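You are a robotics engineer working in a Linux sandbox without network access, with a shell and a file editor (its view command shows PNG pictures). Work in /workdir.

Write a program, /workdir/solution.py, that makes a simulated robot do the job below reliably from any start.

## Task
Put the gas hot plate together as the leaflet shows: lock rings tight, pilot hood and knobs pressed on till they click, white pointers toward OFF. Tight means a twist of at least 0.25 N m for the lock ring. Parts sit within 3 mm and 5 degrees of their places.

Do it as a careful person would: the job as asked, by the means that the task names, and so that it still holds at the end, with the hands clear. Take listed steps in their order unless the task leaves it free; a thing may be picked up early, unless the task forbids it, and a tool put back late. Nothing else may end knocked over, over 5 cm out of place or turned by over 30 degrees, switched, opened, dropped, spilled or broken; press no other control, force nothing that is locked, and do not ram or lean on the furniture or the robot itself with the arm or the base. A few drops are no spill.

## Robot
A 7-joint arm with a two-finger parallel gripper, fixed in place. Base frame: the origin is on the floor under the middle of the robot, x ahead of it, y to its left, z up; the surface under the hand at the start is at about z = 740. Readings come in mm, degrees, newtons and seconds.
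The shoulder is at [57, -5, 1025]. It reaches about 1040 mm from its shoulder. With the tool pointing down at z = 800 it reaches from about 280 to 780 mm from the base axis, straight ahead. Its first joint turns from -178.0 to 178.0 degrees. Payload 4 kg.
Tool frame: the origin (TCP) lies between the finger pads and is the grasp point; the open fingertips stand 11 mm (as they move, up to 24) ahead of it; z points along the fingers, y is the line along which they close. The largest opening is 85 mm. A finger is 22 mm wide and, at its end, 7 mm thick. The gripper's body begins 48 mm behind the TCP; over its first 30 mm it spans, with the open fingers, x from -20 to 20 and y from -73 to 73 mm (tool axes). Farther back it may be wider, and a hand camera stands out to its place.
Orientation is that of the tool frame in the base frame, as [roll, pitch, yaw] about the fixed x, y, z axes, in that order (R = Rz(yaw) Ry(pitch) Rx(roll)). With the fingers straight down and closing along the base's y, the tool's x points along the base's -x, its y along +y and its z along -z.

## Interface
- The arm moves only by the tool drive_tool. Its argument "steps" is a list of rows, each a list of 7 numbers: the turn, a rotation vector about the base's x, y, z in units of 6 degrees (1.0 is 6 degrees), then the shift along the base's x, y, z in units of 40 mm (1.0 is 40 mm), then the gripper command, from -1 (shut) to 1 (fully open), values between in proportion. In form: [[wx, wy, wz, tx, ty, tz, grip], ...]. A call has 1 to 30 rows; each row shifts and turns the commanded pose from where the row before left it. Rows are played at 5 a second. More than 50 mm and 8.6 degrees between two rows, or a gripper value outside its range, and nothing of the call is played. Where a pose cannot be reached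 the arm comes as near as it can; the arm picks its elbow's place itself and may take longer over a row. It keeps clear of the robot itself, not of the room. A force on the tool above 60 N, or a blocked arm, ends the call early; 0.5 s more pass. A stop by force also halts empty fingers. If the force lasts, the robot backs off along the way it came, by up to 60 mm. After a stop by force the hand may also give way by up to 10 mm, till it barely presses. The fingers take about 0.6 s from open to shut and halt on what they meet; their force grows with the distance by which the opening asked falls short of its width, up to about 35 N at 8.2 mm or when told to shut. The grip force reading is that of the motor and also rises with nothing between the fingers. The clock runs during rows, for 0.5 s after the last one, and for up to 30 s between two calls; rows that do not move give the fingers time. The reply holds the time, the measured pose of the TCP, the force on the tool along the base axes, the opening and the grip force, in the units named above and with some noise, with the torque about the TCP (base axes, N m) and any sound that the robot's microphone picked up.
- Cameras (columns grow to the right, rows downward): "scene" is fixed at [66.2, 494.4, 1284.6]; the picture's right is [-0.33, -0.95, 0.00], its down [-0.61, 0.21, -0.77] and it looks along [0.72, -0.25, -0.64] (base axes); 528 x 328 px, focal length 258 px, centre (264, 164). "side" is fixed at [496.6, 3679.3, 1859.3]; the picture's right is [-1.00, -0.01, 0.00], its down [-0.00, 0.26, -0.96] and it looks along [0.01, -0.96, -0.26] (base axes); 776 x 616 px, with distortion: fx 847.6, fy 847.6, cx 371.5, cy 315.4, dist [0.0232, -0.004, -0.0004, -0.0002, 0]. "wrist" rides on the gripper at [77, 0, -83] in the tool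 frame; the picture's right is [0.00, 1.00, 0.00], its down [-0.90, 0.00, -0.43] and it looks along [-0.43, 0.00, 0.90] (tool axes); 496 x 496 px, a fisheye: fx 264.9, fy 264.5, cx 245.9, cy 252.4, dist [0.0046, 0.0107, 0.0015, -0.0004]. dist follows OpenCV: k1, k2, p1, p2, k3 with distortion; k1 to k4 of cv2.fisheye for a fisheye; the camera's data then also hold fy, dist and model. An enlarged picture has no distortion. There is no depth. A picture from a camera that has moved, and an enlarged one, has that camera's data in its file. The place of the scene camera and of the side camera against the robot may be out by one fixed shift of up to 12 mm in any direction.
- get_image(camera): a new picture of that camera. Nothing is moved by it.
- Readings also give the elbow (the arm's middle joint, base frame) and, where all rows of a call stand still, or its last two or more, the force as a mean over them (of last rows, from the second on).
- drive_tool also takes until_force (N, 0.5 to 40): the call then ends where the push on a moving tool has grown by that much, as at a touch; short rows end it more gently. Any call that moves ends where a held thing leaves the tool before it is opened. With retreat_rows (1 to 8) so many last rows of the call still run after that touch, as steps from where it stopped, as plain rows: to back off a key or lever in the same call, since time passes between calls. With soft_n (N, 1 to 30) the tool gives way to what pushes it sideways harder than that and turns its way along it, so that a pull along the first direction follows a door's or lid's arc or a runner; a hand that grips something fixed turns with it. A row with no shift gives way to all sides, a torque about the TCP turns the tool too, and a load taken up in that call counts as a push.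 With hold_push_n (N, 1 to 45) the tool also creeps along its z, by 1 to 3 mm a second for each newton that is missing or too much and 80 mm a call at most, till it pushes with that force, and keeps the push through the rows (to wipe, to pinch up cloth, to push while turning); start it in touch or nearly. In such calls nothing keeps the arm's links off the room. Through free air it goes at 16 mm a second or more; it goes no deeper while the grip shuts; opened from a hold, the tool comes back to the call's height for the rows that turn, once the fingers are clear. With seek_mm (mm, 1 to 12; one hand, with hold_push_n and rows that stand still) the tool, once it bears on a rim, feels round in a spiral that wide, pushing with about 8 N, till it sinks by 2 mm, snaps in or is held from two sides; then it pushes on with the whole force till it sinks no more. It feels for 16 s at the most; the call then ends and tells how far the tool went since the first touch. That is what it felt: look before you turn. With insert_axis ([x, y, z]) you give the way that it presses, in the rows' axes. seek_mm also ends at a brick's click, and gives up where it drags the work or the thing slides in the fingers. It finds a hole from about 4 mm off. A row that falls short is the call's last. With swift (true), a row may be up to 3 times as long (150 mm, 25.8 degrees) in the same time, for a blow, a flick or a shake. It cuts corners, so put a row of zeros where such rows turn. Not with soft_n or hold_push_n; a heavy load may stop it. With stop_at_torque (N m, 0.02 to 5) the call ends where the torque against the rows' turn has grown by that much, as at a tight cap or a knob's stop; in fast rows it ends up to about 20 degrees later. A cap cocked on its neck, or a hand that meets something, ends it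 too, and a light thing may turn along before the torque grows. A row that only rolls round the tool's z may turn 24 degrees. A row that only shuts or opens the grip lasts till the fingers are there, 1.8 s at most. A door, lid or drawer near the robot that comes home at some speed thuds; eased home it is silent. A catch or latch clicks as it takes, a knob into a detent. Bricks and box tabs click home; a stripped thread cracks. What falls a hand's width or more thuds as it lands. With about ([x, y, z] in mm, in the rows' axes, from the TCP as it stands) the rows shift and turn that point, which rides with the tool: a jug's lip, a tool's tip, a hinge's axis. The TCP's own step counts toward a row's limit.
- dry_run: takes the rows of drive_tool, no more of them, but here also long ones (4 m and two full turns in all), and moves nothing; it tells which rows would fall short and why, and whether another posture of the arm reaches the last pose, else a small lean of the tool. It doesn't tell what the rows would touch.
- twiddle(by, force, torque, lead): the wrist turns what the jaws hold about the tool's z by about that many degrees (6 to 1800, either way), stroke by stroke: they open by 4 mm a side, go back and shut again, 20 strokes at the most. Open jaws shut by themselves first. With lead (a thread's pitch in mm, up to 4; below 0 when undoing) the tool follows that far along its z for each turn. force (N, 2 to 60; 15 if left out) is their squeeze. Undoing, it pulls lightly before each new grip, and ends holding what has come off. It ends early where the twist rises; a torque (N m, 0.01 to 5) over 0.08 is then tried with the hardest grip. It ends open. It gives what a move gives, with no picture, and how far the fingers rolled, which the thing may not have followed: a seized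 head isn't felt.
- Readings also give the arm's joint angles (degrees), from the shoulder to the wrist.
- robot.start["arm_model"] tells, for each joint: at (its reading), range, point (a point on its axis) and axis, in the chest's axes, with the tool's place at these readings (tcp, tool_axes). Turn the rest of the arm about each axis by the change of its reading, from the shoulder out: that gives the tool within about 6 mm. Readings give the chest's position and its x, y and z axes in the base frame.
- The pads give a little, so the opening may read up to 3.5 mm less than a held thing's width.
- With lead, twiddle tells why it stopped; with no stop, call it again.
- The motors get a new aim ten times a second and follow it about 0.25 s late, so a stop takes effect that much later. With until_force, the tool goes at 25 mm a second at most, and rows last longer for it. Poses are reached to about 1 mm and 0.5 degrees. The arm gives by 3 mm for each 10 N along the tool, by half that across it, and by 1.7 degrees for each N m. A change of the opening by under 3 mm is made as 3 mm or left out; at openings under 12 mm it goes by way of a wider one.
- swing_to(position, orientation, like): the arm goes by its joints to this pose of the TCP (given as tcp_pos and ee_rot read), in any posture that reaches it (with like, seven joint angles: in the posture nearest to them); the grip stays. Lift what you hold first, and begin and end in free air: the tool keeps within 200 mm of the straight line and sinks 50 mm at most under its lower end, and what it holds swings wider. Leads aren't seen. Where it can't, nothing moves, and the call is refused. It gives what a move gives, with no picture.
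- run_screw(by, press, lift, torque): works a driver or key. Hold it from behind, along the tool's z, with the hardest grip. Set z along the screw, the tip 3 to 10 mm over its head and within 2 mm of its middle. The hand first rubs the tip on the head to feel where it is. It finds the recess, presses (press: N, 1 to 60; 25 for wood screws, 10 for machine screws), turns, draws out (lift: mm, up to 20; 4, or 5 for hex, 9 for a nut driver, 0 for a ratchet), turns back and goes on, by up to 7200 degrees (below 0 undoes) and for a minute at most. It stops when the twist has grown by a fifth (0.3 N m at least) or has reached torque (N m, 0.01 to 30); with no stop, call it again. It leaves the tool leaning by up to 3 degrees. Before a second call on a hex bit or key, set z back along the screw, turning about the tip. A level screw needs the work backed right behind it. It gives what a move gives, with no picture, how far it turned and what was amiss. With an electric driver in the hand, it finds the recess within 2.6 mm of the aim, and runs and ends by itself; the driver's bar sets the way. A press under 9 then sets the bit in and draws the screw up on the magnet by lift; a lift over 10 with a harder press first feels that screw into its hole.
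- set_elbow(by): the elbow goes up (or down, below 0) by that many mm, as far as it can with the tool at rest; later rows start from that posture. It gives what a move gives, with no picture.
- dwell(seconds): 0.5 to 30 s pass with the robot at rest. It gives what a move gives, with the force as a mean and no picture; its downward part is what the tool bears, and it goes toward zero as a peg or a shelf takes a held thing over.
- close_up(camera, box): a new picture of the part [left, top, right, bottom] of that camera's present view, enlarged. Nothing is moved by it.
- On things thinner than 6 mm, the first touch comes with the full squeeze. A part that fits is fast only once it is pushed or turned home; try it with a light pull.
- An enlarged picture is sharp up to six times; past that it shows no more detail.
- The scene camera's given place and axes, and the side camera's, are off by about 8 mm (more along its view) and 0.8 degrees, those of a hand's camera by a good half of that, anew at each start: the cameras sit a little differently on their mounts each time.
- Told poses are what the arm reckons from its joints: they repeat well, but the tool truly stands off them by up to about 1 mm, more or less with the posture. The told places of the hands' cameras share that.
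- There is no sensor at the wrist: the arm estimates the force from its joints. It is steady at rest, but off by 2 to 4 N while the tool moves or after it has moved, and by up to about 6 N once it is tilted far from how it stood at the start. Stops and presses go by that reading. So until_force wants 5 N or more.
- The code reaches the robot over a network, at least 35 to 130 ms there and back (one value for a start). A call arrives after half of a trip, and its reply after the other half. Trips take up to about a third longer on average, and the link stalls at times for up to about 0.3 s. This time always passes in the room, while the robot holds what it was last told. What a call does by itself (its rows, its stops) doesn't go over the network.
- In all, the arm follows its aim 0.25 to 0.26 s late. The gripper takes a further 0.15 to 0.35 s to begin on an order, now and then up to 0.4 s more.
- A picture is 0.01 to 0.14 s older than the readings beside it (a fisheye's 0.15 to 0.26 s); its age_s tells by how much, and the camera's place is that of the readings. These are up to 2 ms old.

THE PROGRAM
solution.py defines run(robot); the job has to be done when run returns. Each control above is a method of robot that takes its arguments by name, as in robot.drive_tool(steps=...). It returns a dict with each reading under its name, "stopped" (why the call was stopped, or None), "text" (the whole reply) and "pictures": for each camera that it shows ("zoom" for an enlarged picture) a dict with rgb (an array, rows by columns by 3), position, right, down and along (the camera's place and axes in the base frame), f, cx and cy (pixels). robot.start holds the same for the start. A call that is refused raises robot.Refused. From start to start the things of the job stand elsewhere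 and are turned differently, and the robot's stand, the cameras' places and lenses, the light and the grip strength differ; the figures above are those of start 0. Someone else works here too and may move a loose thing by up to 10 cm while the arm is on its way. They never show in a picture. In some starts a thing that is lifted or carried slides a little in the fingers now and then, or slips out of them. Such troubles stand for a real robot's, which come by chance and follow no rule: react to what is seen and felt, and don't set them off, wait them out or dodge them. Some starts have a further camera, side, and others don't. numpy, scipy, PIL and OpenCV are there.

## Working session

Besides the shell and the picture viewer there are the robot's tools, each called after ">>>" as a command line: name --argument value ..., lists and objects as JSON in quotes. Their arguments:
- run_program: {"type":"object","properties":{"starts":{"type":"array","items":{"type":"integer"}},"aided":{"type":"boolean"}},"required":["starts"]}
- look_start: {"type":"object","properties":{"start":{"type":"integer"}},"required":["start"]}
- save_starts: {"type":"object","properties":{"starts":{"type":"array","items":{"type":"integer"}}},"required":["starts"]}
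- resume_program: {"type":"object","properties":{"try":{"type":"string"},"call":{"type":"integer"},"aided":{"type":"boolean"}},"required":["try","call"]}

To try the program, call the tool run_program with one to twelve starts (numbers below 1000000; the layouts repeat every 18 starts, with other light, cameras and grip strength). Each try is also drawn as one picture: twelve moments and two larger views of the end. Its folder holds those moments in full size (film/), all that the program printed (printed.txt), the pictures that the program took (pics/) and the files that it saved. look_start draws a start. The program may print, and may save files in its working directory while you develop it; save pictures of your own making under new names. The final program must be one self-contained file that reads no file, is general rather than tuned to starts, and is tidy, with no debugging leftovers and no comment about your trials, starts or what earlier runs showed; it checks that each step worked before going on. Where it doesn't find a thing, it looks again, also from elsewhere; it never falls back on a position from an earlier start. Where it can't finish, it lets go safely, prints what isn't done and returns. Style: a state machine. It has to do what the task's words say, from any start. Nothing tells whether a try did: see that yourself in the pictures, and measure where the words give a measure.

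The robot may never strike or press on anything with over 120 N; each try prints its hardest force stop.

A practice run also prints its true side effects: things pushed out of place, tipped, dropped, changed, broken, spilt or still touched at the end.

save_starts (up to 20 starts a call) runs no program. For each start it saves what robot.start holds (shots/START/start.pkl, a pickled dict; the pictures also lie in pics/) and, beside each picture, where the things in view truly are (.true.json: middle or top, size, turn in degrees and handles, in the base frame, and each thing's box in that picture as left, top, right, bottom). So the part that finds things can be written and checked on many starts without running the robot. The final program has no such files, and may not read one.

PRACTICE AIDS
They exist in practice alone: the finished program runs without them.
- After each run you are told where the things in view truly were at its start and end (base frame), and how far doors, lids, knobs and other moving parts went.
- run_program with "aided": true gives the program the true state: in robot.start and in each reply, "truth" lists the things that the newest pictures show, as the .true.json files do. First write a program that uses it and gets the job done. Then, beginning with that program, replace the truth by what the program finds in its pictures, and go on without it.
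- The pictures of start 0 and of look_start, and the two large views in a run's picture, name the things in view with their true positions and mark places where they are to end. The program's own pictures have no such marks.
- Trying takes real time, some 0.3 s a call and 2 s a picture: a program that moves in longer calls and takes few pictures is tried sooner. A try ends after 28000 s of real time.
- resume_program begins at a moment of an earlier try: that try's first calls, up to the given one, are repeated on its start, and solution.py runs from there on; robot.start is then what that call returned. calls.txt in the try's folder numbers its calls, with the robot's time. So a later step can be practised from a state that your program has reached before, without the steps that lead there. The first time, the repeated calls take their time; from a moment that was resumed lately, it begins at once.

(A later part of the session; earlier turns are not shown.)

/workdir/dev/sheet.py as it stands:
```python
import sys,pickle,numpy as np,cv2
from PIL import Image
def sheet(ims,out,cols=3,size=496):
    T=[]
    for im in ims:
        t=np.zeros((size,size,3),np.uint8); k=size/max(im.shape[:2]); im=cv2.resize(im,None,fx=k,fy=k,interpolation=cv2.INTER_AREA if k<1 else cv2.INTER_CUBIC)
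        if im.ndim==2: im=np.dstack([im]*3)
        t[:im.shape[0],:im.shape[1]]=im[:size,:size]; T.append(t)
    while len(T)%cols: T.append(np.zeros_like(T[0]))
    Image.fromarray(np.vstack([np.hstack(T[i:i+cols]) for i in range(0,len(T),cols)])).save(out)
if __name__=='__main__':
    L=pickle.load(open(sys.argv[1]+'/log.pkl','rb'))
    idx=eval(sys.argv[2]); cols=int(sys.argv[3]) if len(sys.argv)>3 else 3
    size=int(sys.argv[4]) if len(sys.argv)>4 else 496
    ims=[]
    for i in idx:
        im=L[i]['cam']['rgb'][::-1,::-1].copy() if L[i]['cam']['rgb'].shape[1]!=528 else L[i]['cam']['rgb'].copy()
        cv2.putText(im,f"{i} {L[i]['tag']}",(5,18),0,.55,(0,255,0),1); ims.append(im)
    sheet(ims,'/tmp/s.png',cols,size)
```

```bash
cd /workdir && cat src/c_vision.py src/e_find.py
```

```text
# ---------------------------------------------------------------- pictures

NOMINAL_MOUNT = Pose([77.0, 0.0, -83.0], rot_y(-25.5) @ rot_z(90))


class Lens:
    """Projection of a pinhole or fisheye picture; a pixel's centre has whole coordinates."""

    def __init__(self, picture):
        self.focal = np.array([picture["f"], picture.get("fy", picture["f"])], float)
        self.centre = np.array([picture["cx"], picture["cy"]], float) - 0.5
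        self.fisheye = np.array(picture["dist"], float) if picture.get("model") == "fisheye" else None

    def stretch(self, angle):
        return 1 + sum(k * angle ** (2 * i + 2) for i, k in enumerate(self.fisheye))

    def project(self, points):
        if self.fisheye is None:
            return self.centre + self.focal * points[..., :2] / np.maximum(points[..., 2:], 1e-3)
        off_axis = np.maximum(np.linalg.norm(points[..., :2], axis=-1, keepdims=True), 1e-9)
        angle = np.arctan2(off_axis, points[..., 2:])
        return self.centre + self.focal * points[..., :2] / off_axis * angle * self.stretch(angle)

    def rays(self, pixels):
        xy = (np.asarray(pixels, float) - self.centre) / self.focal
        size = np.maximum(np.linalg.norm(xy, axis=-1, keepdims=True), 1e-9)
        angle = np.arctan(size)
        if self.fisheye is not None:
            for _ in range(6):
                angle = size / self.stretch(angle)
        return np.concatenate([xy / size * np.sin(angle), np.cos(angle)], -1)


class View:
    """A picture of the hand's camera with the tool pose and opening at which it was taken."""

    def __init__(self, picture, tool, opening, mount):
        self.rgb = np.asarray(picture["rgb"], np.float32)
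        self.lens = Lens(picture)
        self.tool, self.opening, self.camera = tool, opening, tool @ mount
        self.blockers = []

    def behind(self, things):
        """The same view, for what may be hidden by these things."""
        view = copy(self)
        view.blockers = things
        return view

    def project(self, points):
        return self.lens.project(self.camera.local(points))

    def on_plane(self, pixels, height):
        rays = self.lens.rays(pixels) @ self.camera.R.T
        return self.camera.p + rays * (height - self.camera.p[2]) / np.minimum(rays[..., 2:], -1e-3)

    def sample(self, pixels):
        pixels = np.asarray(pixels, np.float32)
        return cv2.remap(self.rgb, pixels[..., 0], pixels[..., 1], cv2.INTER_LINEAR,
                         borderMode=cv2.BORDER_REPLICATE)

    def colours(self, points):
        return self.sample(self.project(points)[None])[0]

    def sees(self, points, grow=2.0):
        """Which points lie in the picture and are not hidden by the hand or a blocker."""
        pixels = self.project(points)
        inside = np.all((pixels > 3) & (pixels < np.array(self.rgb.shape[1::-1]) - 4), axis=1)
        if self.lens.fisheye is not None:
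            inside &= np.linalg.norm(pixels - self.lens.centre, axis=1) < 1.06 * self.lens.focal[0]
        inside &= ~blocked(self.blockers, points, self.camera.p)
        return inside & ~hand_hides(self.tool.local(points), self.tool.local(self.camera.p), self.opening, grow)

    def pixel_size(self, point):
        local = self.camera.local(point)
        return (local[2] if self.lens.fisheye is None else np.linalg.norm(local)) / self.lens.focal[0]


# ---------------------------------------------------------------- fitting shapes to edges

def visible_edges(view, kind, pose):
    """Points and directions, in the kind's frame, of the edges that the view shows.

    For a dark kind only the outline counts; its directions have the background on their left.
    """
    eye = pose.local(view.camera.p)
    curves = [curve for shape in (*kind.solids, *kind.marks) for curve in shape.edges(eye, kind.spacing)]
    points, tangents = (np.vstack(column) for column in zip(*curves))
    keep = ~crossed(kind.solids, points, eye, -0.12)
    points, tangents = points[keep], tangents[keep]
    if kind.colour == "dark":
        across = np.cross(tangents, points - eye)
        across /= np.maximum(np.linalg.norm(across, axis=1, keepdims=True), 1e-9)
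        left, right = (np.any([crossed(kind.solids, eye, eye + 3 * (points + side * gap * across - eye))
                               for gap in (0.3, 1.2)], axis=0) for side in (1, -1))
        tangents = np.where(left[:, None], -tangents, tangents)
        points, tangents = points[left != right], tangents[left != right]
    keep = view.sees(pose @ points)
    return points[keep], tangents[keep]


def edge_pixels(view, pose, points, tangents):
    """Where edge points show, and the edges' directions in the picture."""
    pixels = view.project(pose @ points)
    along = view.project(pose @ (points + 0.2 * tangents)) - pixels
    return pixels, along / np.maximum(np.linalg.norm(along, axis=1, keepdims=True), 1e-9)


class EdgeMatch:
    """The picture's edges that lie next to those of a shape, `reach` away at most."""

    def __init__(self, view, kind, pose, reach):
        self.view, self.size = view, view.pixel_size(pose @ kind.middle)
        self.points, tangents = visible_edges(view, kind, pose)
        pixels, along = edge_pixels(view, pose, self.points, tangents)
        self.normals = along[:, ::-1] * [1, -1]
        window = reach / self.size
        offsets = np.arange(-np.ceil(window) - 1.25, np.ceil(window) + 1.3, 0.25)
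        lines = pixels[:, None] + self.normals[:, None] * offsets[:, None]
        strength = self.profiles(kind, lines, along) if len(lines) else np.zeros((0, len(offsets) - 10))
        peaks = np.zeros_like(strength)
        peaks[:, 1:-1] = strength[:, 1:-1] * (strength[:, 1:-1] >= np.maximum(strength[:, :-2], strength[:, 2:]))
        best = np.argmax(np.sqrt(peaks) * np.exp(-0.5 * (offsets[5:-5] / window) ** 2), axis=1)
        self.strength = peaks[np.arange(len(best)), best]
        self.targets = lines[np.arange(len(best)), best + 5]

    def profiles(self, kind, lines, along):
        """How much more the colour changes down each of the lines than across it."""
        strands = [cv2.GaussianBlur(self.view.sample(lines + step * along[:, None]), (7, 1), 1.5)
                   for step in (-1.5, -0.5, 0.5, 1.5)]
        colours = sum(strands) / 4
        change, slant = colours[:, 10:] - colours[:, :-10], (strands[3] - strands[0])[:, 5:-5]
        if kind.colour == "dark":
            return np.maximum(change.mean(2) - np.abs(slant.mean(2)) / 2, 0) * 100 / (colours[:, 10:].mean(2) + 40)
        return np.maximum(np.linalg.norm(change, axis=2) - np.linalg.norm(slant, axis=2) / 2, 0) / np.sqrt(3)

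    def misses(self, pose):
        return ((self.view.project(pose @ self.points) - self.targets) * self.normals).sum(1) * self.size


@dataclass
class Fit:
    """A fitted pose, and the share of its edges that the pictures bear out."""
    pose: Pose
    support: float


def fit_shape(views, kind, guess, spread, reach, axes=np.eye(3), pivot=None):
    """Moves a shape from a guess until its edges lie on those of the pictures.

    `spread` is how far it may plausibly shift along and turn about `axes` (six numbers), and
    `reach` how far from the guess its edges are looked for at first.
    """
    pivot = guess @ kind.middle if pivot is None else pivot
    spread = np.maximum(np.asarray(spread, float), 1e-4)

    def moved(values):
        return guess.turned(rotation(axes @ values[3:]), pivot).shifted(axes @ values[:3])

    def misses(values):
        pose = moved(values)
        return np.concatenate([match.misses(pose) for match in matches])

    x, fine = np.zeros(6), max(0.5, *(2 * view.pixel_size(pivot) for view in views))
    for window in np.geomspace(max(reach, fine), fine, 6):
        matches = [EdgeMatch(view, kind, moved(x), window) for view in views]
        strength = np.concatenate([match.strength for match in matches])
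        if len(strength) < 10:
            return Fit(guess, 0.0)
        start = misses(x)
        slope = np.column_stack([(misses(x + 0.01 * e) - start) / 0.01 for e in np.eye(6)])
        for _ in range(4):
            miss = misses(x)
            weight = ramp(strength, 3, 18) / (1 + (miss / (0.3 * window)) ** 2) ** 2 / window ** 2
            x -= np.linalg.solve(slope.T @ (slope * weight[:, None]) + np.diag(spread ** -2),
                                 slope.T @ (miss * weight) + x / spread ** 2)
    return Fit(moved(x), float(np.mean((np.abs(misses(x)) < 0.6 * fine) * ramp(strength, 3, 9))))


class EdgeMap:
    """A picture's edges, sorted by direction and widened, to try many poses of a kind quickly."""

    def __init__(self, view, kind, point, reach):
        self.view, self.kind = view, kind
        self.scale = min(1.0, 50 * view.pixel_size(point) / kind.extent)
        image = cv2.resize(view.rgb, None, fx=self.scale, fy=self.scale, interpolation=cv2.INTER_AREA)
        image = cv2.GaussianBlur(image, (0, 0), 0.6)
        right, down = (cv2.Sobel(image, -1, *order) / 6 for order in ((1, 0), (0, 1)))
        self.border = 2 * int(reach / view.pixel_size(point) * self.scale / 2 + 1)
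        layers = []
        for angle in np.radians(range(0, 180, 15)):
            along, across = (np.linalg.norm(right * np.cos(a) + down * np.sin(a), axis=2)
                             for a in (angle, angle + np.pi / 2))
            sure = ramp(across - 2 * along, 2, 14).astype(np.float32)
            wide = np.max([share * cv2.dilate(sure, np.ones((size, size)))
                           for size, share in ((1, 1), (3, 0.85), (5, 0.65), (9, 0.4))], axis=0)
            layers.append(np.pad(wide, self.border))
        self.layers = np.array(layers)
        self.shifts = np.array(list(product(range(-self.border, self.border + 1, 2), repeat=2)))

    def cells(self, pose, moves):
        """Where in the layers some of the shape's edge points fall, for each of the moves; None if few show."""
        points, tangents = visible_edges(self.view, self.kind, pose)
        if len(points) < 10:
            return None
        every = 1 + len(points) // 160
        _, along = edge_pixels(self.view, pose, points[::every], tangents[::every])
        directions = np.round(np.degrees(np.arctan2(along[:, 1], along[:, 0])) / 15).astype(int) % 12
        pixels = self.view.project((pose @ points[::every])[:, None] + moves)
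        columns, rows = np.moveaxis(((pixels + 0.5) * self.scale).astype(int), -1, 0) + self.border
        return np.ravel_multi_index((directions[:, None], rows, columns), self.layers.shape, mode="clip")

    def scores(self, pose, moves):
        """The share of the shape's edges that meet the picture's, for each of the moves."""
        cells = self.cells(pose, moves)
        return np.zeros(len(moves)) if cells is None else self.layers.take(cells).mean(0)

    def place(self, pose):
        """The pose, shifted on its level to where it meets most edges, with the share that it meets."""
        cells = self.cells(pose, np.zeros((1, 3)))
        if cells is None:
            return Fit(pose, 0.0)
        scores = self.layers.take(cells + self.shifts @ [1, self.layers.shape[2]], mode="clip").mean(0)
        middle = pose @ self.kind.middle
        pixel = self.view.project(middle) + self.shifts[scores.argmax()] / self.scale
        return Fit(pose.shifted(self.view.on_plane(pixel, middle[2]) - middle), float(scores.max()))


# ---------------------------------------------------------------- finding the loose parts

def tint(rgb):
    return np.log((rgb[..., ::2] + 8) / (rgb[..., 1:2] + 8))


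def grid(xs, ys, z):
    return np.array([[x, y, z] for x in xs for y in ys], float)


def disc(radius):
    points = grid(*[np.linspace(-radius, radius, 15)] * 2, 0)
    return points[np.linalg.norm(points, axis=1) <= radius]


class Palette:
    """Tells colours apart by those of the plate's grey top and of the table around it."""

    def __init__(self, views, plate):
        def colours(points, blockers):
            return np.vstack([view.colours(points)[view.behind(blockers).sees(points)] for view in views])

        top = colours(plate @ grid(range(-170, 171, 20), range(-130, 81, 20), 0), [])
        table = colours(plate @ grid([*range(-330, -200, 10), *range(210, 331, 10)], range(-120, 81, 20),
                                     -PLATE_HEIGHT), [Thing(PLATE, plate)])
        self.grey = np.median(tint(top[top.max(1) <= np.median(top.max(1))]), axis=0)
        self.table = np.median(tint(table), axis=0)
        self.brightness = np.median(table.mean(1))

    def share(self, colour, rgb):
        """How well, from 0 to 1, each pixel has the named colour."""
        tints = tint(rgb)
        if colour == "table":
            return ramp(np.linalg.norm(tints - self.table, axis=-1), 0.2, 0.1)
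        if colour == "red":
            return ramp(tints[..., 0] - self.grey[0], 0.45, 0.65)
        if colour == "brass":
            return ramp(tints[..., 1] - self.grey[1], -0.42, -0.56)
        neutral = ramp(np.linalg.norm(tints - self.grey - [-0.02, 0.05], axis=-1), 0.26, 0.16)
        light = ramp(rgb.mean(-1) / self.brightness, 0.55, 0.8)
        return neutral * (1 - light if colour == "dark" else light)


@lru_cache(maxsize=None)
def section(kind, yaw):
    """Points inside a kind's section at its level, and in a band around it, 2 mm apart."""
    half = 2 * int(kind.extent / 2 + 6)
    ticks = np.arange(-half, half + 1, 2.0)
    points = np.stack([*np.meshgrid(ticks, ticks), np.full((len(ticks),) * 2, kind.level)], -1)
    inside = clearance(kind.solids, points @ rot_z(yaw)) < 0
    away = 2 * cv2.distanceTransform((~inside).astype(np.uint8), cv2.DIST_L2, 3)
    return points, inside, (away > 4) & (away < 11)


def find_parts(view, kinds, palette, table):
    """Everything on the table that has the colour and the section of one of the kinds."""
    ahead = view.on_plane(view.lens.centre - [0, 50], table)
    found = []
    for kind in kinds:
        image, places = plan_view(view, ahead + UP * kind.level, min(view.camera.p[2] - table, 400), 2.0)
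        colour = palette.share(kind.colour, image).astype(np.float32)
        yaws = range(0, 90, 5) if kind is GRATE else [0]
        scores = np.array([cv2.filter2D(colour, -1, inside / inside.sum() - band / band.sum())
                           for _, inside, band in (section(kind, yaw) for yaw in yaws)])
        best = scores.max(0)
        for row, column in np.argwhere((best > 0.55) & (best == cv2.dilate(best, np.ones((11, 11))))):
            yaw = yaws[scores[:, row, column].argmax()]
            points, inside, band = section(kind, yaw)
            origin = places[row, column] - UP * kind.level
            ground = palette.share("table", view.colours(origin + points[band])).mean()
            score = float(best[row, column] * min(1.0, 0.3 + ground))
            if score > 0.55 and view.sees(origin + points[inside]).mean() > 0.8:
                found.append(Thing(kind, Pose(origin, rot_z(yaw)), score, doubt=3.0))
    return found


def overlap(a, b):
    return flat_distance(a.middle, b.middle) < 0.9 * (a.kind.radius + b.kind.radius)


def distinct(things, merit):
    """Of sightings that overlap, the best one; but a small one does not oust a much larger one."""
    kept = []
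    for thing in sorted(things, key=merit, reverse=True):
        if not any(overlap(thing, other) and thing.kind.radius < 2 * other.kind.radius for other in kept):
            kept.append(thing)
    return kept


def arrivals(before, now, kind, palette, level):
    """Pixels, with scores, around which a view that was taken twice shows new edges enough for a kind."""
    def steepness(image):
        slopes = [cv2.Sobel(cv2.GaussianBlur(image, (0, 0), 0.8), -1, *order) / 8 for order in ((1, 0), (0, 1))]
        return np.hypot(*slopes).max(2)

    ahead = now.on_plane(now.lens.centre - [0, 50], level)
    (old, _), (new, places) = (plan_view(view, ahead, 1.5 * (now.camera.p[2] - level), 1.0) for view in (before, now))
    fresh = ramp(steepness(new) - 1.3 * cv2.dilate(steepness(old), None), 0.8, 3)
    fresh *= now.sees(places.reshape(-1, 3), 5).reshape(fresh.shape)
    fresh *= 0.4 + 0.6 * cv2.dilate(palette.share(kind.colour, new), None, iterations=2)
    kernel = cv2.getStructuringElement(cv2.MORPH_ELLIPSE, (2 * int(1.1 * kind.extent) + 5,) * 2)
    scores = cv2.filter2D(fresh, -1, kernel / (20 * kind.radius), borderType=cv2.BORDER_CONSTANT)
    scores = cv2.GaussianBlur(scores, (0, 0), kind.radius / 5)
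    peaks = (scores > 0.12) & (scores == cv2.dilate(scores, np.ones_like(kernel)))
    return list(zip(now.project(places[peaks]), scores[peaks]))


def refit(views, thing, reach, turn=3.0):
    """Fits a thing that rests at a known height and tilt, from its pose so far."""
    kind, pose = thing.kind, thing.pose
    on_side = 20 < pose.tilt < 160
    spread = [reach, reach, 0.2, 3 * turn * (abs(pose.tilt - 90) < 1 and kind.symmetry > 0), 0,
              turn * (on_side or kind.symmetry > 0)]
    return fit_shape(views, kind, pose, spread, reach, rot_z(bearing(pose.R[:, 2])))


def fit_held(view, kind, hold):
    """The fit of a part in the fingers, in which it may have slid down or turned."""
    tool = view.tool
    pads, spread = tool @ (18 * UP), [3, 0.7, 2, 3 if kind.large else 1, 4, 3 if kind.symmetry else 0.5]

    def fit_from(pose):
        return fit_shape([view], kind, pose, spread, 3, tool.R, pads)

    best = fit_from(tool @ hold)
    slides = [-slid * UP for slid in (0, 3, 6, 9)]
    shifts = grid((-4, 0, 4), [0], 0) @ tool.R.T if kind is HOOD else [0]
    for sure, turns in (0.78, [0]), (0.62, range(-20, 21, 10) if kind.large else range(-40, 41, 10)):
        if best.support < sure:
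            fits = [fit_from((tool @ hold).turned(rotation(turn * tool.R[:, 1]), pads).shifted(slide + shift))
                    for turn, slide, shift in product(turns, slides, shifts)]
            other = max(fits, key=lambda fit: fit.support)
            best = other if other.support > best.support + 0.08 else best
    return fit_from(best.pose)


def attitudes(kind, tilts):
    """Orientations with these tilts, so near to each other that a fit finds what lies between."""
    rolls = np.arange(0, kind.symmetry or 1, 6 if kind.large else 15)
    return [rot_z(yaw) @ rot_y(tilt) @ rot_z(roll) for tilt in tilts for roll in rolls
            for yaw in np.linspace(0, 360, max(1, round(28 * np.sin(np.radians(tilt)))), endpoint=False)]


def likely_poses(view, thing, tilts, levels, reach):
    """The poses that best meet the picture's edges, of those that rest on a level near the thing."""
    kind = thing.kind.with_inner_edges() if len(tilts) > 1 else thing.kind
    pixel = view.project(thing.middle)
    edges, tries = EdgeMap(view, kind, thing.middle, reach), []
    for axes, level in product(attitudes(kind, tilts), levels):
        middle = view.on_plane(pixel, level - ((kind.skin - kind.middle) @ axes[2]).min())
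        tries.append(edges.place(Pose(middle - axes @ kind.middle, axes)))
    return [fit.pose for fit in sorted(tries, key=lambda fit: -fit.support)]


def best_resting(views, kind, poses):
    fits = [refit(views, Thing(kind, pose), 2 + kind.extent / 12, 8) for pose in poses]
    return max((refit(views, Thing(kind, fit.pose), 1) for fit in fits), key=lambda fit: fit.support)


def examine(view, thing, table):
    """The fit of a part that lies on the table as it was laid out."""
    return best_resting([view], thing.kind, likely_poses(view, thing, thing.kind.tilts[:1], [table], 12)[:8])


def sunk(kind, pose, plate):
    """From 0 to 1, how far a pose is ruled out by the plate's body."""
    return ramp(np.mean(clearance(PLATE.solids, plate.local(pose @ kind.skin)) < -2), 0.04, 0.25)


def ranged(views, kind, poses):
    """Poses that suit the first view, each moved along its line of sight to suit the others; the best first."""
    maps, fits = [EdgeMap(view, kind, poses[0] @ kind.middle, 2) for view in views], []
    for pose in poses:
        sight = pose @ kind.middle - views[0].camera.p
        moves = np.outer(np.linspace(-24, 24, 41), sight / length(sight))
        scores = sum(edges.scores(pose, moves) for edges in maps)
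        fits.append(Fit(pose.shifted(moves[scores.argmax()]), scores.max()))
    return [fit.pose for fit in sorted(fits, key=lambda fit: -fit.support)]


def cap_side(views, kind, pose):
    """A cap's pose with that side up which the pictures show; its peg is faint and is looked for by itself."""
    upright, inverted = sorted((pose, kind.turned_over(pose)), key=lambda option: option.tilt)
    if upright.tilt > 55:
        return pose
    return inverted if fit_shape(views, PEG, inverted, [0.7, 0.7, 0.7, 1, 1, 0], 1.2).support > 0.15 else upright


def examine_tumbled(views, kind, likely, levels, plate):
    """The fit of a part that may lie in any way, on one of the levels or on other things."""
    is_cap, kind = kind in CAPS, kind.with_inner_edges()

    def free_fit(pose, reach):
        return fit_shape(views, kind, pose, [reach, reach, reach, 8, 8, 8], reach)

    def merit(fit):
        height = min((fit.pose @ kind.skin)[:, 2].min() - np.array(levels), key=abs)
        return (fit.support - 0.06 * ramp(abs(height), 1.5, 5) - 0.6 * sunk(kind, fit.pose, plate)
                - 0.6 * ramp(min(levels) - (fit.pose @ kind.skin)[:, 2].min(), 2, 10))

    poses = ranged(views, kind, likely[:80])[:20]
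    poses += [kind.turned_over(pose) for pose in poses[:6] if 180 in kind.tilts]
    fits = sorted((free_fit(pose, 2 + kind.extent / 10) for pose in poses), key=merit)
    best = max((free_fit(fit.pose, 2) for fit in fits[-8:]), key=merit)
    for tilt in {kind.tilts[0], 0, 180} & set(kind.tilts):
        resting = [pose for pose in likely if abs(pose.tilt - tilt) < 1][:4]
        if resting and merit(fit := best_resting(views, kind, resting)) + 0.04 > merit(best):
            best = replace(fit, support=fit.support + 0.04)
    return Fit(cap_side(views, kind, best.pose) if is_cap else best.pose, merit(best))
```

```bash
cd /workdir && cat dev/dbg.py dev/drop.py dev/core.py dev/show.py dev/dsumm.py; ls runs | tail -8
```

```text
# ---- development hooks
import pickle, time, traceback
_t0=time.time(); _out=open('out.txt','w'); _log=[]; _tag=['']; _truth={}; _job=[None]
np.set_printoptions(precision=2,suppress=True,linewidth=200)
def log(*a): print(*a,file=_out,flush=True)
_SKIP=('clock','tcp_pos','ee_rot','ft_force','ft_torque','width','gripper_force','joint angles','elbow','chest position','chest axes',"joints allow a turn about the tool's z of",'mean force')
_call=Arm.call; _n=[0]; _calls=open('trace.txt','w')
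def _dcall(self,control,**a):
    r=_call(self,control,**a); l=self.reply; _n[0]+=1
    opt={k:v for k,v in a.items() if k not in('steps','camera','position','orientation','like','seconds')}
    extra=[x.split('; the commanded')[0] for x in l['text'].split('\n') if x.split(':')[0] not in _SKIP and 'times; it has' not in x]
    self.line_=' '.join(str(v) for v in (f'#{_n[0]}',control,len(a.get('steps',[])) or '',opt or '',l.get('clock'),l.get('tcp_pos'),l.get('ee_rot'),'F',l.get('ft_force'),'T',l.get('ft_torque'),'w',l.get('width'),l.get('gripper_force'),*extra))
    print(self.line_,'q',l.get('joint angles'),file=_calls,flush=True)
    if control=='twiddle' or any('changed by as much' not in x for x in extra): log('     ',f'#{_n[0]}',control,l.get('tcp_pos'),'F',l.get('ft_force'),'w',l.get('width'),*extra)
    return r
Arm.call=_dcall
def _dpicture(self,control,name,**a):
    l=getattr(self.robot,control)(camera='wrist',**a); _n[0]+=1
    print(f'#{_n[0]} {control} pic {len(_log)}',_tag[0],file=_calls,flush=True)
    c=dict(l['pictures'][name]); c['jpg']=cv2.imencode('.png',c.pop('rgb'))[1]; _truth['now']=l.get('truth'); j=_job[0]
    st=None
    if j is not None and j.scene is not None:
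        T=lambda ts:[(t.kind.name,t.pose.p,t.pose.R,t.score) for t in ts]
        st=dict(plate=(j.scene.plate.p,j.scene.plate.R),loose=T(j.scene.loose),fitted=T(j.scene.fitted),part=T([j.part])[0] if j.part else None,doubt=j.part.doubt if j.part else 0,hold=(self.hold.p,self.hold.R) if self.hold is not None else None,left=len(j.steps),
                target=(j.plan.target.p,j.plan.target.R) if j.plan else None,pal=dict(j.scene.palette.__dict__))
    with open('log.pkl','ab') as f: pickle.dump(dict(n=_n[0],i=len(_log),tag=_tag[0],cam=c,p=self.tool.p,R=self.tool.R,w=self.opening,mount=(self.mount.p,self.mount.R),truth=l.get('truth'),st=st),f)
    _log.append(_n[0])
    return View(l['pictures'][name],self.tool,self.opening,self.mount)
Arm.picture=_dpicture
def P_(p): return f'{p.p} yaw {p.yaw:.1f} tilt {p.tilt:.1f}'
def _D(reach,tool): p=reach.polar(tool); return f'({p[3]:.0f},{p[4]:.0f},{p[5]:.0f})'
def _wrap_state(name):
    f=getattr(Job,name)
    def g(self):
        if time.time()-_t0>3000 and name!='finish': log('TIMEOUT'); return State.FINISH
        _job[0]=self; _tag[0]=name+' '+(self.step.kind.name.split()[-1] if self.steps else '')
        if name!='choose': log(f'{name.upper()} {self.step.kind.name if self.steps else ""} #{_n[0]} t={self.arm.reply.get("clock")}')
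        try: r=f(self)
        except Trouble as t: log('   TROUBLE',t,'|',self.arm.line_ if hasattr(self.arm,'line_') else ''); raise
        except Exception: log(traceback.format_exc()); raise
        if name=='calibrate': log('   plate',P_(self.scene.plate),'mount',self.arm.mount.p-NOMINAL_MOUNT.p,turn_vector(self.arm.mount.R@NOMINAL_MOUNT.R.T))
        if name=='survey': log('   loose',[(t.kind.name.split()[-1],round(t.score,2)) for t in self.scene.loose])
        if name=='seek': log('   suspects',[(np.round(t.middle),round(float(t.score),2)) for t in self.suspects],[(t['centre'],t['tilt']) for t in _truth.get('now') or [] if t['name']==self.part.kind.name])
        if r is State.PICK: p=self.plan; log('   plan',f'{p.purpose.name}{p.target.tilt:.0f}','axial'*int(p.approach[2]<.999),f'{p.cost:.1f} w{p.grip.width}',_D(self.reach,self.part.pose@p.hold.inverse()),_D(self.reach,p.target@p.hold.inverse()))
        return r
    setattr(Job,name,g)
for _s in State:
    _wrap_state(_s.name.lower())
def _true(kind,pose):
    ts=[t for t in _truth.get('now') or [] if t['name']==kind.name]
    if not ts: return ''
    m=pose@kind.middle; t=min(ts,key=lambda t:np.linalg.norm(m-t['centre']))
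    return f"err {np.round(m-t['centre'],1)} true yaw {t['yaw']} tilt {t['tilt']} foot {t['foot_top_z'][0]}"
_fit=fit_shape; _quiet=[0]
def _line(what,kind,f,guess): log(f'   pic {len(_log)-1} {what} s{f.support:.2f} d',np.round(f.pose@kind.middle-guess@kind.middle,1),'turn',np.round(guess.turn_to(f.pose),1),f'tilt {f.pose.tilt:.1f}',_true(kind,f.pose))
def fit_shape(views,kind,guess,*a,**k):
    f=_fit(views,kind,guess,*a,**k); _quiet.append(f); del _quiet[1:-1]
    if not _quiet[0] and kind is not PLATE_TOP: _line(kind.name.split()[-1],kind,f,guess)
    return f
def _hush(g,what):
    def h(view,thing,*a):
        _quiet[0]=1
        try: f=g(view,thing,*a)
        finally: _quiet[0]=0
        _line(what,thing.kind,f,thing.pose); return f
    return h
examine=_hush(examine,'examine'); _et=examine_tumbled
def examine_tumbled(views,kind,likely,*a):
    _quiet[0]=1
    try: f=_et(views,kind,likely,*a)
    finally: _quiet[0]=0
    _line('TUMBLED',kind,f,likely[0]); return f
_rh=Job.refit_hold
def _drh(self,view):
    before=self.held().pose; _quiet[0]=1
    try: _rh(self,view)
    finally: _quiet[0]=0; _line('hold',self.part.kind,_quiet[-1],before)
Job.refit_hold=_drh
_feel=Arm.feel
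def _dfeel(self,goal,*a):
    r=_feel(self,goal,*a); j=_job[0]
    if _tag[0][:4]!='pick' or r: log('   feel',r,'left',self.tool.p-goal.p,'F',self.reply['ft_force'],('above seat %.1f'%(j.held().pose.p[2]-j.plan.target.p[2])) if self.hold is not None else '')
    return r
Arm.feel=_dfeel

# ---- forced drops, to practise the recovery
_rng=[None]; _dropped=set(); _count=Counter(); _fuse=[None]
DROP_SHARE=1.0
_call2=Arm.call
def _dropcall(self,control,**a):
    j=_job[0]
    if control=='drive_tool' and self.hold is not None and j.scene and _tag[0][:4]=='seat' and len(j.steps) not in _dropped:
        if _rng[0] is None: _rng[0]=np.random.default_rng(int(abs(j.scene.plate.p[0])*1000)+SEED)
        _dropped.add(len(j.steps)); rows=a['steps']
        if _rng[0].random()<DROP_SHARE and any(w in j.step.kind.name for w in DROP_KINDS):
            k=int(_rng[0].integers(0,len(rows)+1)); wide=min(1,(self.opening+14)/42.5-1)
            a['steps']=rows[:k]+[[*r[:6],wide] for r in rows[k:k+1]][:1]
            a['steps']=a['steps'][:27]+[[0,0,0,0,0,0,wide]]*2
            _call2(self,control,**a); r=_call2(self,control,steps=[[0,0,0,0,0,.4,wide],[0,0,0,0,0,.4,wide],[0,0,0,0,0,0,wide],[0,0,0,0,0,0,-1.0]]); r=_call2(self,"dwell",seconds=1.0)
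            log('   DROPPED',j.step.kind.name,'at',self.tool.p,'row',k,'of',len(rows)); return r
    return _call2(self,control,**a)
Arm.call=_dropcall
_choose=Job.choose
def _dchoose(self):
    _count[len(self.steps)]+=1
    if self.steps and (_count[len(self.steps)]>10 or self.surveys>2):
        log('GIVEUP',self.step.kind.name); self.steps.pop(0); self.suspects=[]; self.surveys=0
    return _choose(self)
Job.choose=_dchoose
MOST_TROUBLES,MOST_STATES=60,400
SEED=2; DROP_KINDS=[""]; FLIP_FIRST=False
_locate=Job.locate
def _dlocate(self):
    if FLIP_FIRST and len(self.steps)==10 and 10 not in _dropped and self.part.kind is RING:
        _dropped.add(10); self.part=Thing(RING,RING.turned_over(self.part.pose),.9,3); log('   DROPPED flipring at')
    return _locate(self)
Job.locate=_dlocate
import glob,pickle
for _f in sorted(glob.glob('/workdir/src/[a-h]_*.py')): exec(compile(open(_f).read(),_f,'exec'))
np.set_printoptions(precision=2,suppress=True,linewidth=160)
from sheet import sheet
def draw(view,kind,pose,im=None,col=(0,255,0),r=0):
    im=np.clip(view.rgb,0,255).astype(np.uint8) if im is None else im
    p,t=visible_edges(view,kind,pose)
    for u in view.project(pose@p): cv2.circle(im,(int(round(u[0])),int(round(u[1]))),r,col,-1)
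    return im

def load(run):
    L=[]
    import os
    d=run if os.path.isdir(run) else glob.glob(f'/workdir/runs/{run}*')[0]
    with open(d+'/log.pkl','rb') as f:
        while True:
            try: l=pickle.load(f)
            except EOFError: break
            L.append(l)
    return L
def view_of(l):
    c=dict(l['cam']); c['rgb']=cv2.imdecode(c['jpg'],1)
    return View(c,Pose(l['p'],l['R']),l['w'],Pose(*l['mount']))
def show(run,idx,cols=4,size=400):
    L=load(run); ims=[]
    for i in idx:
        if i>=len(L): break
        im=cv2.imdecode(L[i]['cam']['jpg'],1).copy(); cv2.putText(im,f"{L[i]['i']} {L[i]['tag']}",(5,22),0,.7,(0,255,0),2); ims.append(im)
    sheet(ims,'/tmp/s.png',cols,size)
PARTS=list(dict.fromkeys(s.kind for s in leaflet_steps())); KN={k.name:k for k in PARTS}
KA={**KN,**{x.name:x for x in(PIN,STEM,LARGE_POST)}}
def scene_of(L,i):
    st=L[i]['st']; reach=Reach(pickle.load(open('/workdir/shots/0/start.pkl','rb')))
    pal=Palette.__new__(Palette); pal.__dict__.update(st['pal'])
    sc=Scene(Pose(*st['plate']),pal,reach.shoulder)
    sc.fitted=[Thing(KA[a],Pose(p,R)) for a,p,R,_ in st['fitted']]
    sc.loose=[Thing(KA[a],Pose(p,R),s,0 if s==1 else 3) for a,p,R,s in st['loose']]
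    for l in L[:i+1]:
        for a,p,R,s in (l['st'] or {}).get('loose',[]):
            if s>.8 and s!=1 and all(flat_distance(p,q)>40 for q in sc.spots): sc.spots.append(p+KA[a].middle)
    return sc,reach
def desc(reach,tool): p=reach.polar(tool); return f'({p[3]:.0f},{p[4]:.0f},{p[5]:.0f})'
import sys; sys.path.insert(0,'/workdir/dev')
from core import *
show(sys.argv[1],eval(sys.argv[2]),*[int(a) for a in sys.argv[3:]])
import sys,glob,re
for d in sorted(glob.glob('/workdir/runs/'+sys.argv[1]+'*')):
    L=open(d+'/out.txt').read().split('\n'); print('==',d.split('/')[-1],[l for l in L if l.startswith('FINISH')][-1:] )
    cur=None
    for l in L+['END']:
        if 'DROPPED' in l or 'has slipped' in l and not cur or l.startswith(('END','GIVEUP','Traceback','TIMEOUT')) or (l.startswith('CHECK') and cur):
            if cur: print('  ',' '.join(cur)[:int(sys.argv[2]) if len(sys.argv)>2 else 420], '-> '+l.split(' #')[0][:30]); cur=None
            elif l.startswith(('GIVEUP','Traceback','TIMEOUT')): print('  ',l)
            if 'DROPPED' in l: cur=[l.split(' at ')[0].split()[-1].upper()]
            elif 'has slipped' in l: cur=['NATURAL']
        elif cur:
            m=re.search(r'pic (\d+) (TUMBLED|examine) s(-?[\d.]+).*? tilt ([\d.]+) (?:err \[(.*?)\] true yaw \S+ tilt (\d+) foot (\d+))?',l)
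            if m:
                e=max(abs(float(x)) for x in m[5].split()) if m[5] else 99
                cur.append(f'[p{m[1]} s{m[3]} t{float(m[4]):.0f}/{m[6]} f{m[7]} e{e:.0f}]')
            elif l.startswith('   plan'): cur.append(l.split()[1].replace('SET_ASIDE','A')+':'+re.search(r' (\d+)\.\d w',l)[1])
            elif 'TROUBLE' in l and not (len(cur)==1 and 'slipped' in l): cur.append('!'+l.split('|')[0][11:].replace('the ','')[-28:].strip().replace(' ','_'))
            elif l.startswith(('SURVEY','PRESS','SEEK')) and len(cur)>1: cur.append(l.split()[0])
021_start46
021_start49
021_start51
021_start52
022_start58
022_start64
022_start67
022_start71
```

```bash
cd /workdir && grep -n "small burner head\|head" runs/022_start71/out.txt | tail -60 | cut -c1-210
```

```text
420:   pic 239 head s0.60 d [-0.1 -0.5  0. ] turn [ 0.  0. -0.] tilt 0.0 err [ -0.1  -0.6 -11.8] true yaw 145.0 tilt 180 foot 832.0
421:   pic 239 head s0.61 d [-0.1 -0.5  0. ] turn [ 0.  0. -0.] tilt 0.0 err [ -0.1  -0.6 -11.8] true yaw 145.0 tilt 180 foot 832.0
436:   pic 246 head s0.60 d [ 0.2 -0.7  0. ] turn [-0.  0. -0.] tilt 0.0 err [ -0.8  -0.7 -11.8] true yaw 145.0 tilt 180 foot 832.0
437:   pic 246 head s0.60 d [ 0.2 -0.7  0. ] turn [-0.  0. -0.] tilt 0.0 err [ -0.8  -0.7 -11.8] true yaw 145.0 tilt 180 foot 832.0
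452:   pic 253 head s0.63 d [ 0.4 -0.5  0. ] turn [ 0.  0. -0.] tilt 0.0 err [ -0.6  -0.6 -11.8] true yaw 145.0 tilt 180 foot 832.0
453:   pic 253 head s0.63 d [ 0.4 -0.5  0. ] turn [ 0.  0. -0.] tilt 0.0 err [ -0.6  -0.6 -11.8] true yaw 145.0 tilt 180 foot 832.0
471:   pic 260 head s0.64 d [ 0.5 -0.6  0. ] turn [ 0.  0. -0.] tilt 0.0 err [ -0.4  -0.6 -11.8] true yaw 145.0 tilt 180 foot 832.0
472:   pic 260 head s0.64 d [ 0.5 -0.6  0. ] turn [ 0.  0. -0.] tilt 0.0 err [ -0.4  -0.6 -11.8] true yaw 145.0 tilt 180 foot 832.0
487:   pic 267 head s0.65 d [ 0.3 -0.5  0. ] turn [ 0.  0. -0.] tilt 0.0 err [ -0.7  -0.5 -11.8] true yaw 145.0 tilt 180 foot 832.0
488:   pic 267 head s0.65 d [ 0.3 -0.5  0. ] turn [ 0. -0. -0.] tilt 0.0 err [ -0.7  -0.5 -11.8] true yaw 145.0 tilt 180 foot 832.0
503:   pic 274 head s0.63 d [ 0.4 -0.5  0. ] turn [ 0.  0. -0.] tilt 0.0 err [ -0.6  -0.6 -11.8] true yaw 145.0 tilt 180 foot 832.0
504:   pic 274 head s0.64 d [ 0.4 -0.5  0. ] turn [ 0.  0. -0.] tilt 0.0 err [ -0.6  -0.6 -11.8] true yaw 145.0 tilt 180 foot 832.0
520:   pic 281 head s0.64 d [ 0.6 -0.5  0. ] turn [-0.  0. -0.] tilt 0.0 err [ -0.4  -0.6 -11.8] true yaw 145.0 tilt 180 foot 832.0
521:   pic 281 head s0.64 d [ 0.6 -0.5  0. ] turn [-0.  0. -0.] tilt 0.0 err [ -0.4  -0.6 -11.8] true yaw 145.0 tilt 180 foot 832.0
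536:   pic 288 head s0.62 d [ 0.6 -0.4  0. ] turn [-0.  0. -0.] tilt 0.0 err [ -0.4  -0.4 -11.8] true yaw 145.0 tilt 180 foot 832.0
537:   pic 288 head s0.62 d [ 0.6 -0.4  0. ] turn [-0.  0. -0.] tilt 0.0 err [ -0.4  -0.4 -11.8] true yaw 145.0 tilt 180 foot 832.0
552:   pic 295 head s0.67 d [ 0.6 -0.3  0. ] turn [-0.  0. -0.] tilt 0.0 err [ -0.4  -0.4 -11.8] true yaw 145.0 tilt 180 foot 832.0
553:   pic 295 head s0.67 d [ 0.6 -0.3  0. ] turn [-0.  0. -0.] tilt 0.0 err [ -0.4  -0.4 -11.8] true yaw 145.0 tilt 180 foot 832.0
568:   pic 302 head s0.63 d [ 0.7 -0.5  0. ] turn [ 0.  0. -0.] tilt 0.0 err [ -0.2  -0.5 -11.8] true yaw 145.0 tilt 180 foot 832.0
569:   pic 302 head s0.63 d [ 0.7 -0.5  0. ] turn [ 0.  0. -0.] tilt 0.0 err [ -0.2  -0.5 -11.8] true yaw 145.0 tilt 180 foot 832.0
584:   pic 309 head s0.65 d [ 1.  -0.5  0. ] turn [-0.  0. -0.] tilt 0.0 err [ -0.   -0.5 -11.8] true yaw 145.0 tilt 180 foot 832.0
585:   pic 309 head s0.65 d [ 1.  -0.5  0. ] turn [-0.  0. -0.] tilt 0.0 err [ -0.   -0.5 -11.8] true yaw 145.0 tilt 180 foot 832.0
601:   pic 316 head s0.64 d [ 0.9 -0.5  0. ] turn [ 0.  0. -0.] tilt 0.0 err [ -0.1  -0.5 -11.8] true yaw 145.0 tilt 180 foot 832.0
602:   pic 316 head s0.64 d [ 0.9 -0.5  0. ] turn [ 0.  0. -0.] tilt 0.0 err [ -0.1  -0.5 -11.8] true yaw 145.0 tilt 180 foot 832.0
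622:   pic 323 head s0.67 d [ 1.1 -0.4  0. ] turn [-0.  0. -0.] tilt 0.0 err [  0.1  -0.5 -11.8] true yaw 145.0 tilt 180 foot 832.0
623:   pic 323 head s0.67 d [ 1.1 -0.4  0. ] turn [-0.  0. -0.] tilt 0.0 err [  0.1  -0.5 -11.8] true yaw 145.0 tilt 180 foot 832.0
638:   pic 330 head s0.66 d [ 1.2 -0.6  0. ] turn [ 0.  0. -0.] tilt 0.0 err [  0.2  -0.7 -11.8] true yaw 145.0 tilt 180 foot 832.0
639:   pic 330 head s0.65 d [ 1.2 -0.6  0. ] turn [ 0.  0. -0.] tilt 0.0 err [  0.2  -0.7 -11.8] true yaw 145.0 tilt 180 foot 832.0
656:   pic 337 head s0.67 d [ 1.1 -0.6  0. ] turn [-0.  0. -0.] tilt 0.0 err [  0.1  -0.7 -11.8] true yaw 145.0 tilt 180 foot 832.0
657:   pic 337 head s0.67 d [ 1.1 -0.6  0. ] turn [-0.  0. -0.] tilt 0.0 err [  0.1  -0.7 -11.8] true yaw 145.0 tilt 180 foot 832.0
673:   pic 344 head s0.66 d [ 1.3 -0.7  0. ] turn [-0.  0. -0.] tilt 0.0 err [  0.3  -0.8 -11.8] true yaw 145.0 tilt 180 foot 832.0
674:   pic 344 head s0.66 d [ 1.3 -0.7  0. ] turn [-0.  0. -0.] tilt 0.0 err [  0.3  -0.8 -11.8] true yaw 145.0 tilt 180 foot 832.0
689:   pic 351 head s0.66 d [ 1.  -0.7  0. ] turn [-0.  0. -0.] tilt 0.0 err [ -1.   -0.8 -11.8] true yaw 145.0 tilt 180 foot 832.0
690:   pic 351 head s0.66 d [ 1.  -0.7  0. ] turn [-0.  0. -0.] tilt 0.0 err [ -1.   -0.8 -11.8] true yaw 145.0 tilt 180 foot 832.0
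706:   pic 358 head s0.65 d [ 1.5 -0.8  0. ] turn [-0.  0. -0.] tilt 0.0 err [ -0.5  -0.9 -11.8] true yaw 145.0 tilt 180 foot 832.0
707:   pic 358 head s0.65 d [ 1.5 -0.9  0. ] turn [-0.  0. -0.] tilt 0.0 err [ -0.5  -0.9 -11.8] true yaw 145.0 tilt 180 foot 832.0
722:   pic 365 head s0.66 d [ 1.4 -1.1  0. ] turn [-0.  0. -0.] tilt 0.0 err [ -0.5  -0.2 -11.8] true yaw 145.0 tilt 180 foot 832.0
723:   pic 365 head s0.66 d [ 1.5 -1.1  0. ] turn [-0.  0. -0.] tilt 0.0 err [ -0.5  -0.2 -11.8] true yaw 145.0 tilt 180 foot 832.0
738:   pic 372 head s0.64 d [ 1.3 -0.6  0. ] turn [ 0.  0. -0.] tilt 0.0 err [ -0.7   0.3 -11.8] true yaw 145.0 tilt 180 foot 832.0
739:   pic 372 head s0.65 d [ 1.3 -0.6  0. ] turn [ 0.  0. -0.] tilt 0.0 err [ -0.6   0.3 -11.8] true yaw 145.0 tilt 180 foot 832.0
754:   pic 379 head s0.63 d [ 1.2 -0.7  0. ] turn [ 0.  0. -0.] tilt 0.0 err [ -0.8   0.3 -11.8] true yaw 145.0 tilt 180 foot 832.0
755:   pic 379 head s0.63 d [ 1.2 -0.7  0. ] turn [ 0.  0. -0.] tilt 0.0 err [ -0.8   0.3 -11.8] true yaw 145.0 tilt 180 foot 832.0
776:   pic 388 head s0.63 d [ 1.5 -0.7  0. ] turn [ 0.  0. -0.] tilt 0.0 err [ -0.5  -0.7 -11.8] true yaw 145.0 tilt 180 foot 832.0
777:   pic 388 head s0.63 d [ 1.5 -0.7  0. ] turn [ 0.  0. -0.] tilt 0.0 err [ -0.5  -0.7 -11.8] true yaw 145.0 tilt 180 foot 832.0
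792:   pic 395 head s0.67 d [ 1.7 -0.4  0. ] turn [-0.  0. -0.] tilt 0.0 err [ -0.3  -0.4 -11.8] true yaw 145.0 tilt 180 foot 832.0
793:   pic 395 head s0.68 d [ 1.7 -0.4  0. ] turn [-0.  0. -0.] tilt 0.0 err [ -0.3  -0.4 -11.8] true yaw 145.0 tilt 180 foot 832.0
809:   pic 402 head s0.64 d [ 1.6 -0.5  0. ] turn [ 0.  0. -0.] tilt 0.0 err [ -0.4  -0.5 -11.8] true yaw 145.0 tilt 180 foot 832.0
810:   pic 402 head s0.64 d [ 1.6 -0.5  0. ] turn [ 0.  0. -0.] tilt 0.0 err [ -0.4  -0.5 -11.8] true yaw 145.0 tilt 180 foot 832.0
827:   pic 409 head s0.68 d [ 1.9 -0.8  0. ] turn [-0.  0. -0.] tilt 0.0 err [ -0.1  -0.8 -11.8] true yaw 145.0 tilt 180 foot 832.0
828:   pic 409 head s0.67 d [ 1.9 -0.8  0. ] turn [-0.  0. -0.] tilt 0.0 err [ -0.1  -0.8 -11.8] true yaw 145.0 tilt 180 foot 832.0
843:   pic 416 head s0.66 d [ 1.8 -0.6  0. ] turn [ 0.  0. -0.] tilt 0.0 err [ -0.2  -0.6 -11.8] true yaw 145.0 tilt 180 foot 832.0
844:   pic 416 head s0.65 d [ 1.8 -0.6  0. ] turn [ 0.  0. -0.] tilt 0.0 err [ -0.2  -0.6 -11.8] true yaw 145.0 tilt 180 foot 832.0
863:   pic 423 head s0.17 d [-0.2 -0.2 -0. ] turn [-0.  0.  0.] tilt 0.0 err [ -2.1  -0.3 -11.8] true yaw 145.0 tilt 180 foot 832.0
864:   pic 423 head s0.67 d [ 2.1 -0.7  0. ] turn [-0.  0. -0.] tilt 0.0 err [  0.1  -0.8 -11.8] true yaw 145.0 tilt 180 foot 832.0
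880:   pic 430 head s0.17 d [-0.  -0.6  0. ] turn [ 0.  0. -0.] tilt 0.0 err [ -2.   -0.7 -11.8] true yaw 145.0 tilt 180 foot 832.0
881:   pic 430 head s0.66 d [ 2.2 -0.7  0. ] turn [ 0.  0. -0.] tilt 0.0 err [  0.3  -0.8 -11.8] true yaw 145.0 tilt 180 foot 832.0
896:   pic 437 head s0.64 d [ 1.9 -0.6  0. ] turn [ 0.  0. -0.] tilt 0.0 err [ -0.1  -0.6 -11.8] true yaw 145.0 tilt 180 foot 832.0
897:   pic 437 head s0.64 d [ 1.9 -0.6  0. ] turn [ 0.  0. -0.] tilt 0.0 err [ -0.1  -0.6 -11.8] true yaw 145.0 tilt 180 foot 832.0
912:   pic 444 head s0.19 d [ 0.1  0.1 -0. ] turn [-0. -0.  0.] tilt 0.0 err [ -2.9   0.  -11.8] true yaw 145.0 tilt 180 foot 832.0
913:   pic 444 head s0.68 d [ 2.2 -0.5  0. ] turn [-0.  0. -0.] tilt 0.0 err [ -0.7  -0.5 -11.8] true yaw 145.0 tilt 180 foot 832.0
```

```bash
cd /workdir && tail -45 runs/022_start58/out.txt | cut -c1-210; cat runs/022_start58/printed.txt | tail -5
```

```text
   pic 240 hold s0.78 d [-0.2  0.2  0.9] turn [-1.4 -2.2  1.5] tilt 81.3 err [ 0.1 -0.   0.8] true yaw 40.0 tilt 84 foot 778.0
SET_ASIDE gas knob #918 t=1811.4
   feel True left [-0.16  0.44  4.51] F [1.2, -0.9, 4.0] above seat 0.5
LOCATE gas knob #924 t=1823.0
   pic 243 TUMBLED s0.81 d [-0.1 -0.1  0.1] turn [-0.  -0.  -0.5] tilt 0.0 err [0.2 0.2 0.9] true yaw 30.0 tilt 0 foot 740.0
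   plan FIT0  3.9 w11.5 (-10,-11,-41) (1,-15,4)
PICK gas knob #933 t=1848.3
   pic 244 knob s0.88 d [ 0.3  0.4 -0. ] turn [ 0.  -0.   0.2] tilt 0.0 err [0.4 0.5 0.9] true yaw 30.0 tilt 0 foot 740.0
   pic 245 knob s0.79 d [-0.4 -0.1  0. ] turn [ 0. -0. -0.] tilt 0.0 err [0.1 0.4 0.9] true yaw 30.0 tilt 0 foot 740.0
   pic 246 hold s0.87 d [ 0.3 -0.8  0.5] turn [-0.1 -0.2  0. ] tilt 0.2 err [-0.1  0.3  0.6] true yaw 30.0 tilt 0 foot 785.0
SEAT gas knob #944 t=1871.3
   pic 247 hold s0.92 d [0. 0. 0.] turn [ 0.   0.  -0.1] tilt 0.4 err [0.4 0.8 0.2] true yaw 86.0 tilt 0 foot 849.0
   pic 247 stem s0.75 d [ 0.1  0.5 -0. ] turn [-0. -0.  0.] tilt 0.0 
   pic 247 stem s0.74 d [ 0.1  0.5 -0. ] turn [-0. -0.  0.] tilt 0.0 
   feel False left [ 0.32 -0.04  4.09] F [-0.3, -1.0, 7.5] above seat 1.1
      #959 drive_tool [821.4, -113.1, 853.7] F [-7.6, 0.6, 21.7] w 12.0 heard: snap
CHECK gas knob #962 t=1896.2
LOCATE gas knob #965 t=1899.5
   pic 251 TUMBLED s0.91 d [0.3 0.1 0.1] turn [ 0. -0. -3.] tilt 0.0 err [ 0.7 -0.1  0.9] true yaw 87.0 tilt 0 foot 740.0
   plan FIT0  5.0 w11.5 (-17,-11,-57) (-4,-20,-11)
PICK gas knob #973 t=1926.6
   pic 252 knob s0.89 d [-0.3  0.6 -0.1] turn [ 0.  -0.   0.3] tilt 0.0 err [0.4 0.5 0.8] true yaw 87.0 tilt 0 foot 740.0
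   pic 253 knob s0.86 d [-0.3 -0.3 -0. ] turn [ 0.  -0.   0.1] tilt 0.0 err [0.1 0.1 0.8] true yaw 87.0 tilt 0 foot 740.0
   pic 254 hold s0.90 d [ 0.5 -0.1  0.8] turn [ 0.7 -0.3  0.4] tilt 0.8 err [-0.5 -0.3  0.8] true yaw 88.0 tilt 1 foot 785.0
SEAT gas knob #984 t=1951.9
   DROPPED gas knob at [795.8  89.6 954.5] row 23 of 27
   TROUBLE the part has slipped from the fingers | #987 dwell   1962.1 [795.8, 89.6, 954.5] [179.5, -19.0, -4.4] F [0.1, -0.5, 1.3] T [-0.05, 0.37, -0.3] w 0.0 24.9
RECOVER gas knob #987 t=1962.1
SEEK gas knob #987 t=1962.1
   suspects [(array([813., 119., 824.]), 2.08)] [([802.0, 90.0, 875.0], 12), ([828.0, -114.0, 827.0], 0)]
LOCATE gas knob #994 t=1975.7
   pic 259 TUMBLED s0.68 d [ 0.5  0.  -2.6] turn [-11.4   1.5   8.7] tilt 11.5 err [-0.1  0.3  0.2] true yaw 84.0 tilt 12 foot 858.0
   plan FIT0  5.4 w11.5 (-18,-15,-19) (-4,-20,-11)
PICK gas knob #1002 t=2015.2
   pic 260 knob s0.90 d [-0.   0.1  0. ] turn [-0.   0.   0.4] tilt 11.5 err [-0.1  0.5  0.2] true yaw 84.0 tilt 12 foot 858.0
   pic 261 knob s0.93 d [0.1 0.2 0. ] turn [0.  0.  0.1] tilt 11.5 err [-0.1  0.7  0.2] true yaw 84.0 tilt 12 foot 858.0
   pic 262 hold s0.92 d [-0.1 -0.   0.8] turn [-0.2  0.6 -0.6] tilt 11.7 err [-0.6  0.3  0.6] true yaw 83.0 tilt 12 foot 903.0
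SEAT gas knob #1013 t=2039.1
   pic 263 hold s0.92 d [-0.  -0.   0.1] turn [ 0.  -0.1  0.1] tilt 0.1 err [-0.3 -0.1  0.8] true yaw 86.0 tilt 0 foot 848.0
   pic 263 stem s0.75 d [-0.8  0.7 -0. ] turn [-0. -0.  0.] tilt 0.0 
   pic 263 stem s0.75 d [-0.8  0.7 -0. ] turn [-0.  0.  0.] tilt 0.0 
   feel True left [ 0.17 -0.07  4.64] F [-0.2, -1.1, 4.8] above seat 1.7
      #1030 drive_tool [834.4, 70.4, 854.0] F [-7.8, -0.9, 22.8] w 12.0 heard: snap
CHECK gas knob #1033 t=2063.3
FINISH  #1036 t=2066.8
SEAT: the part has slipped from the fingers
SEAT: the part has slipped from the fingers
PICK: the gas knob does not sit well in the fingers
SEAT: the part has slipped from the fingers
The hot plate is put together.
```

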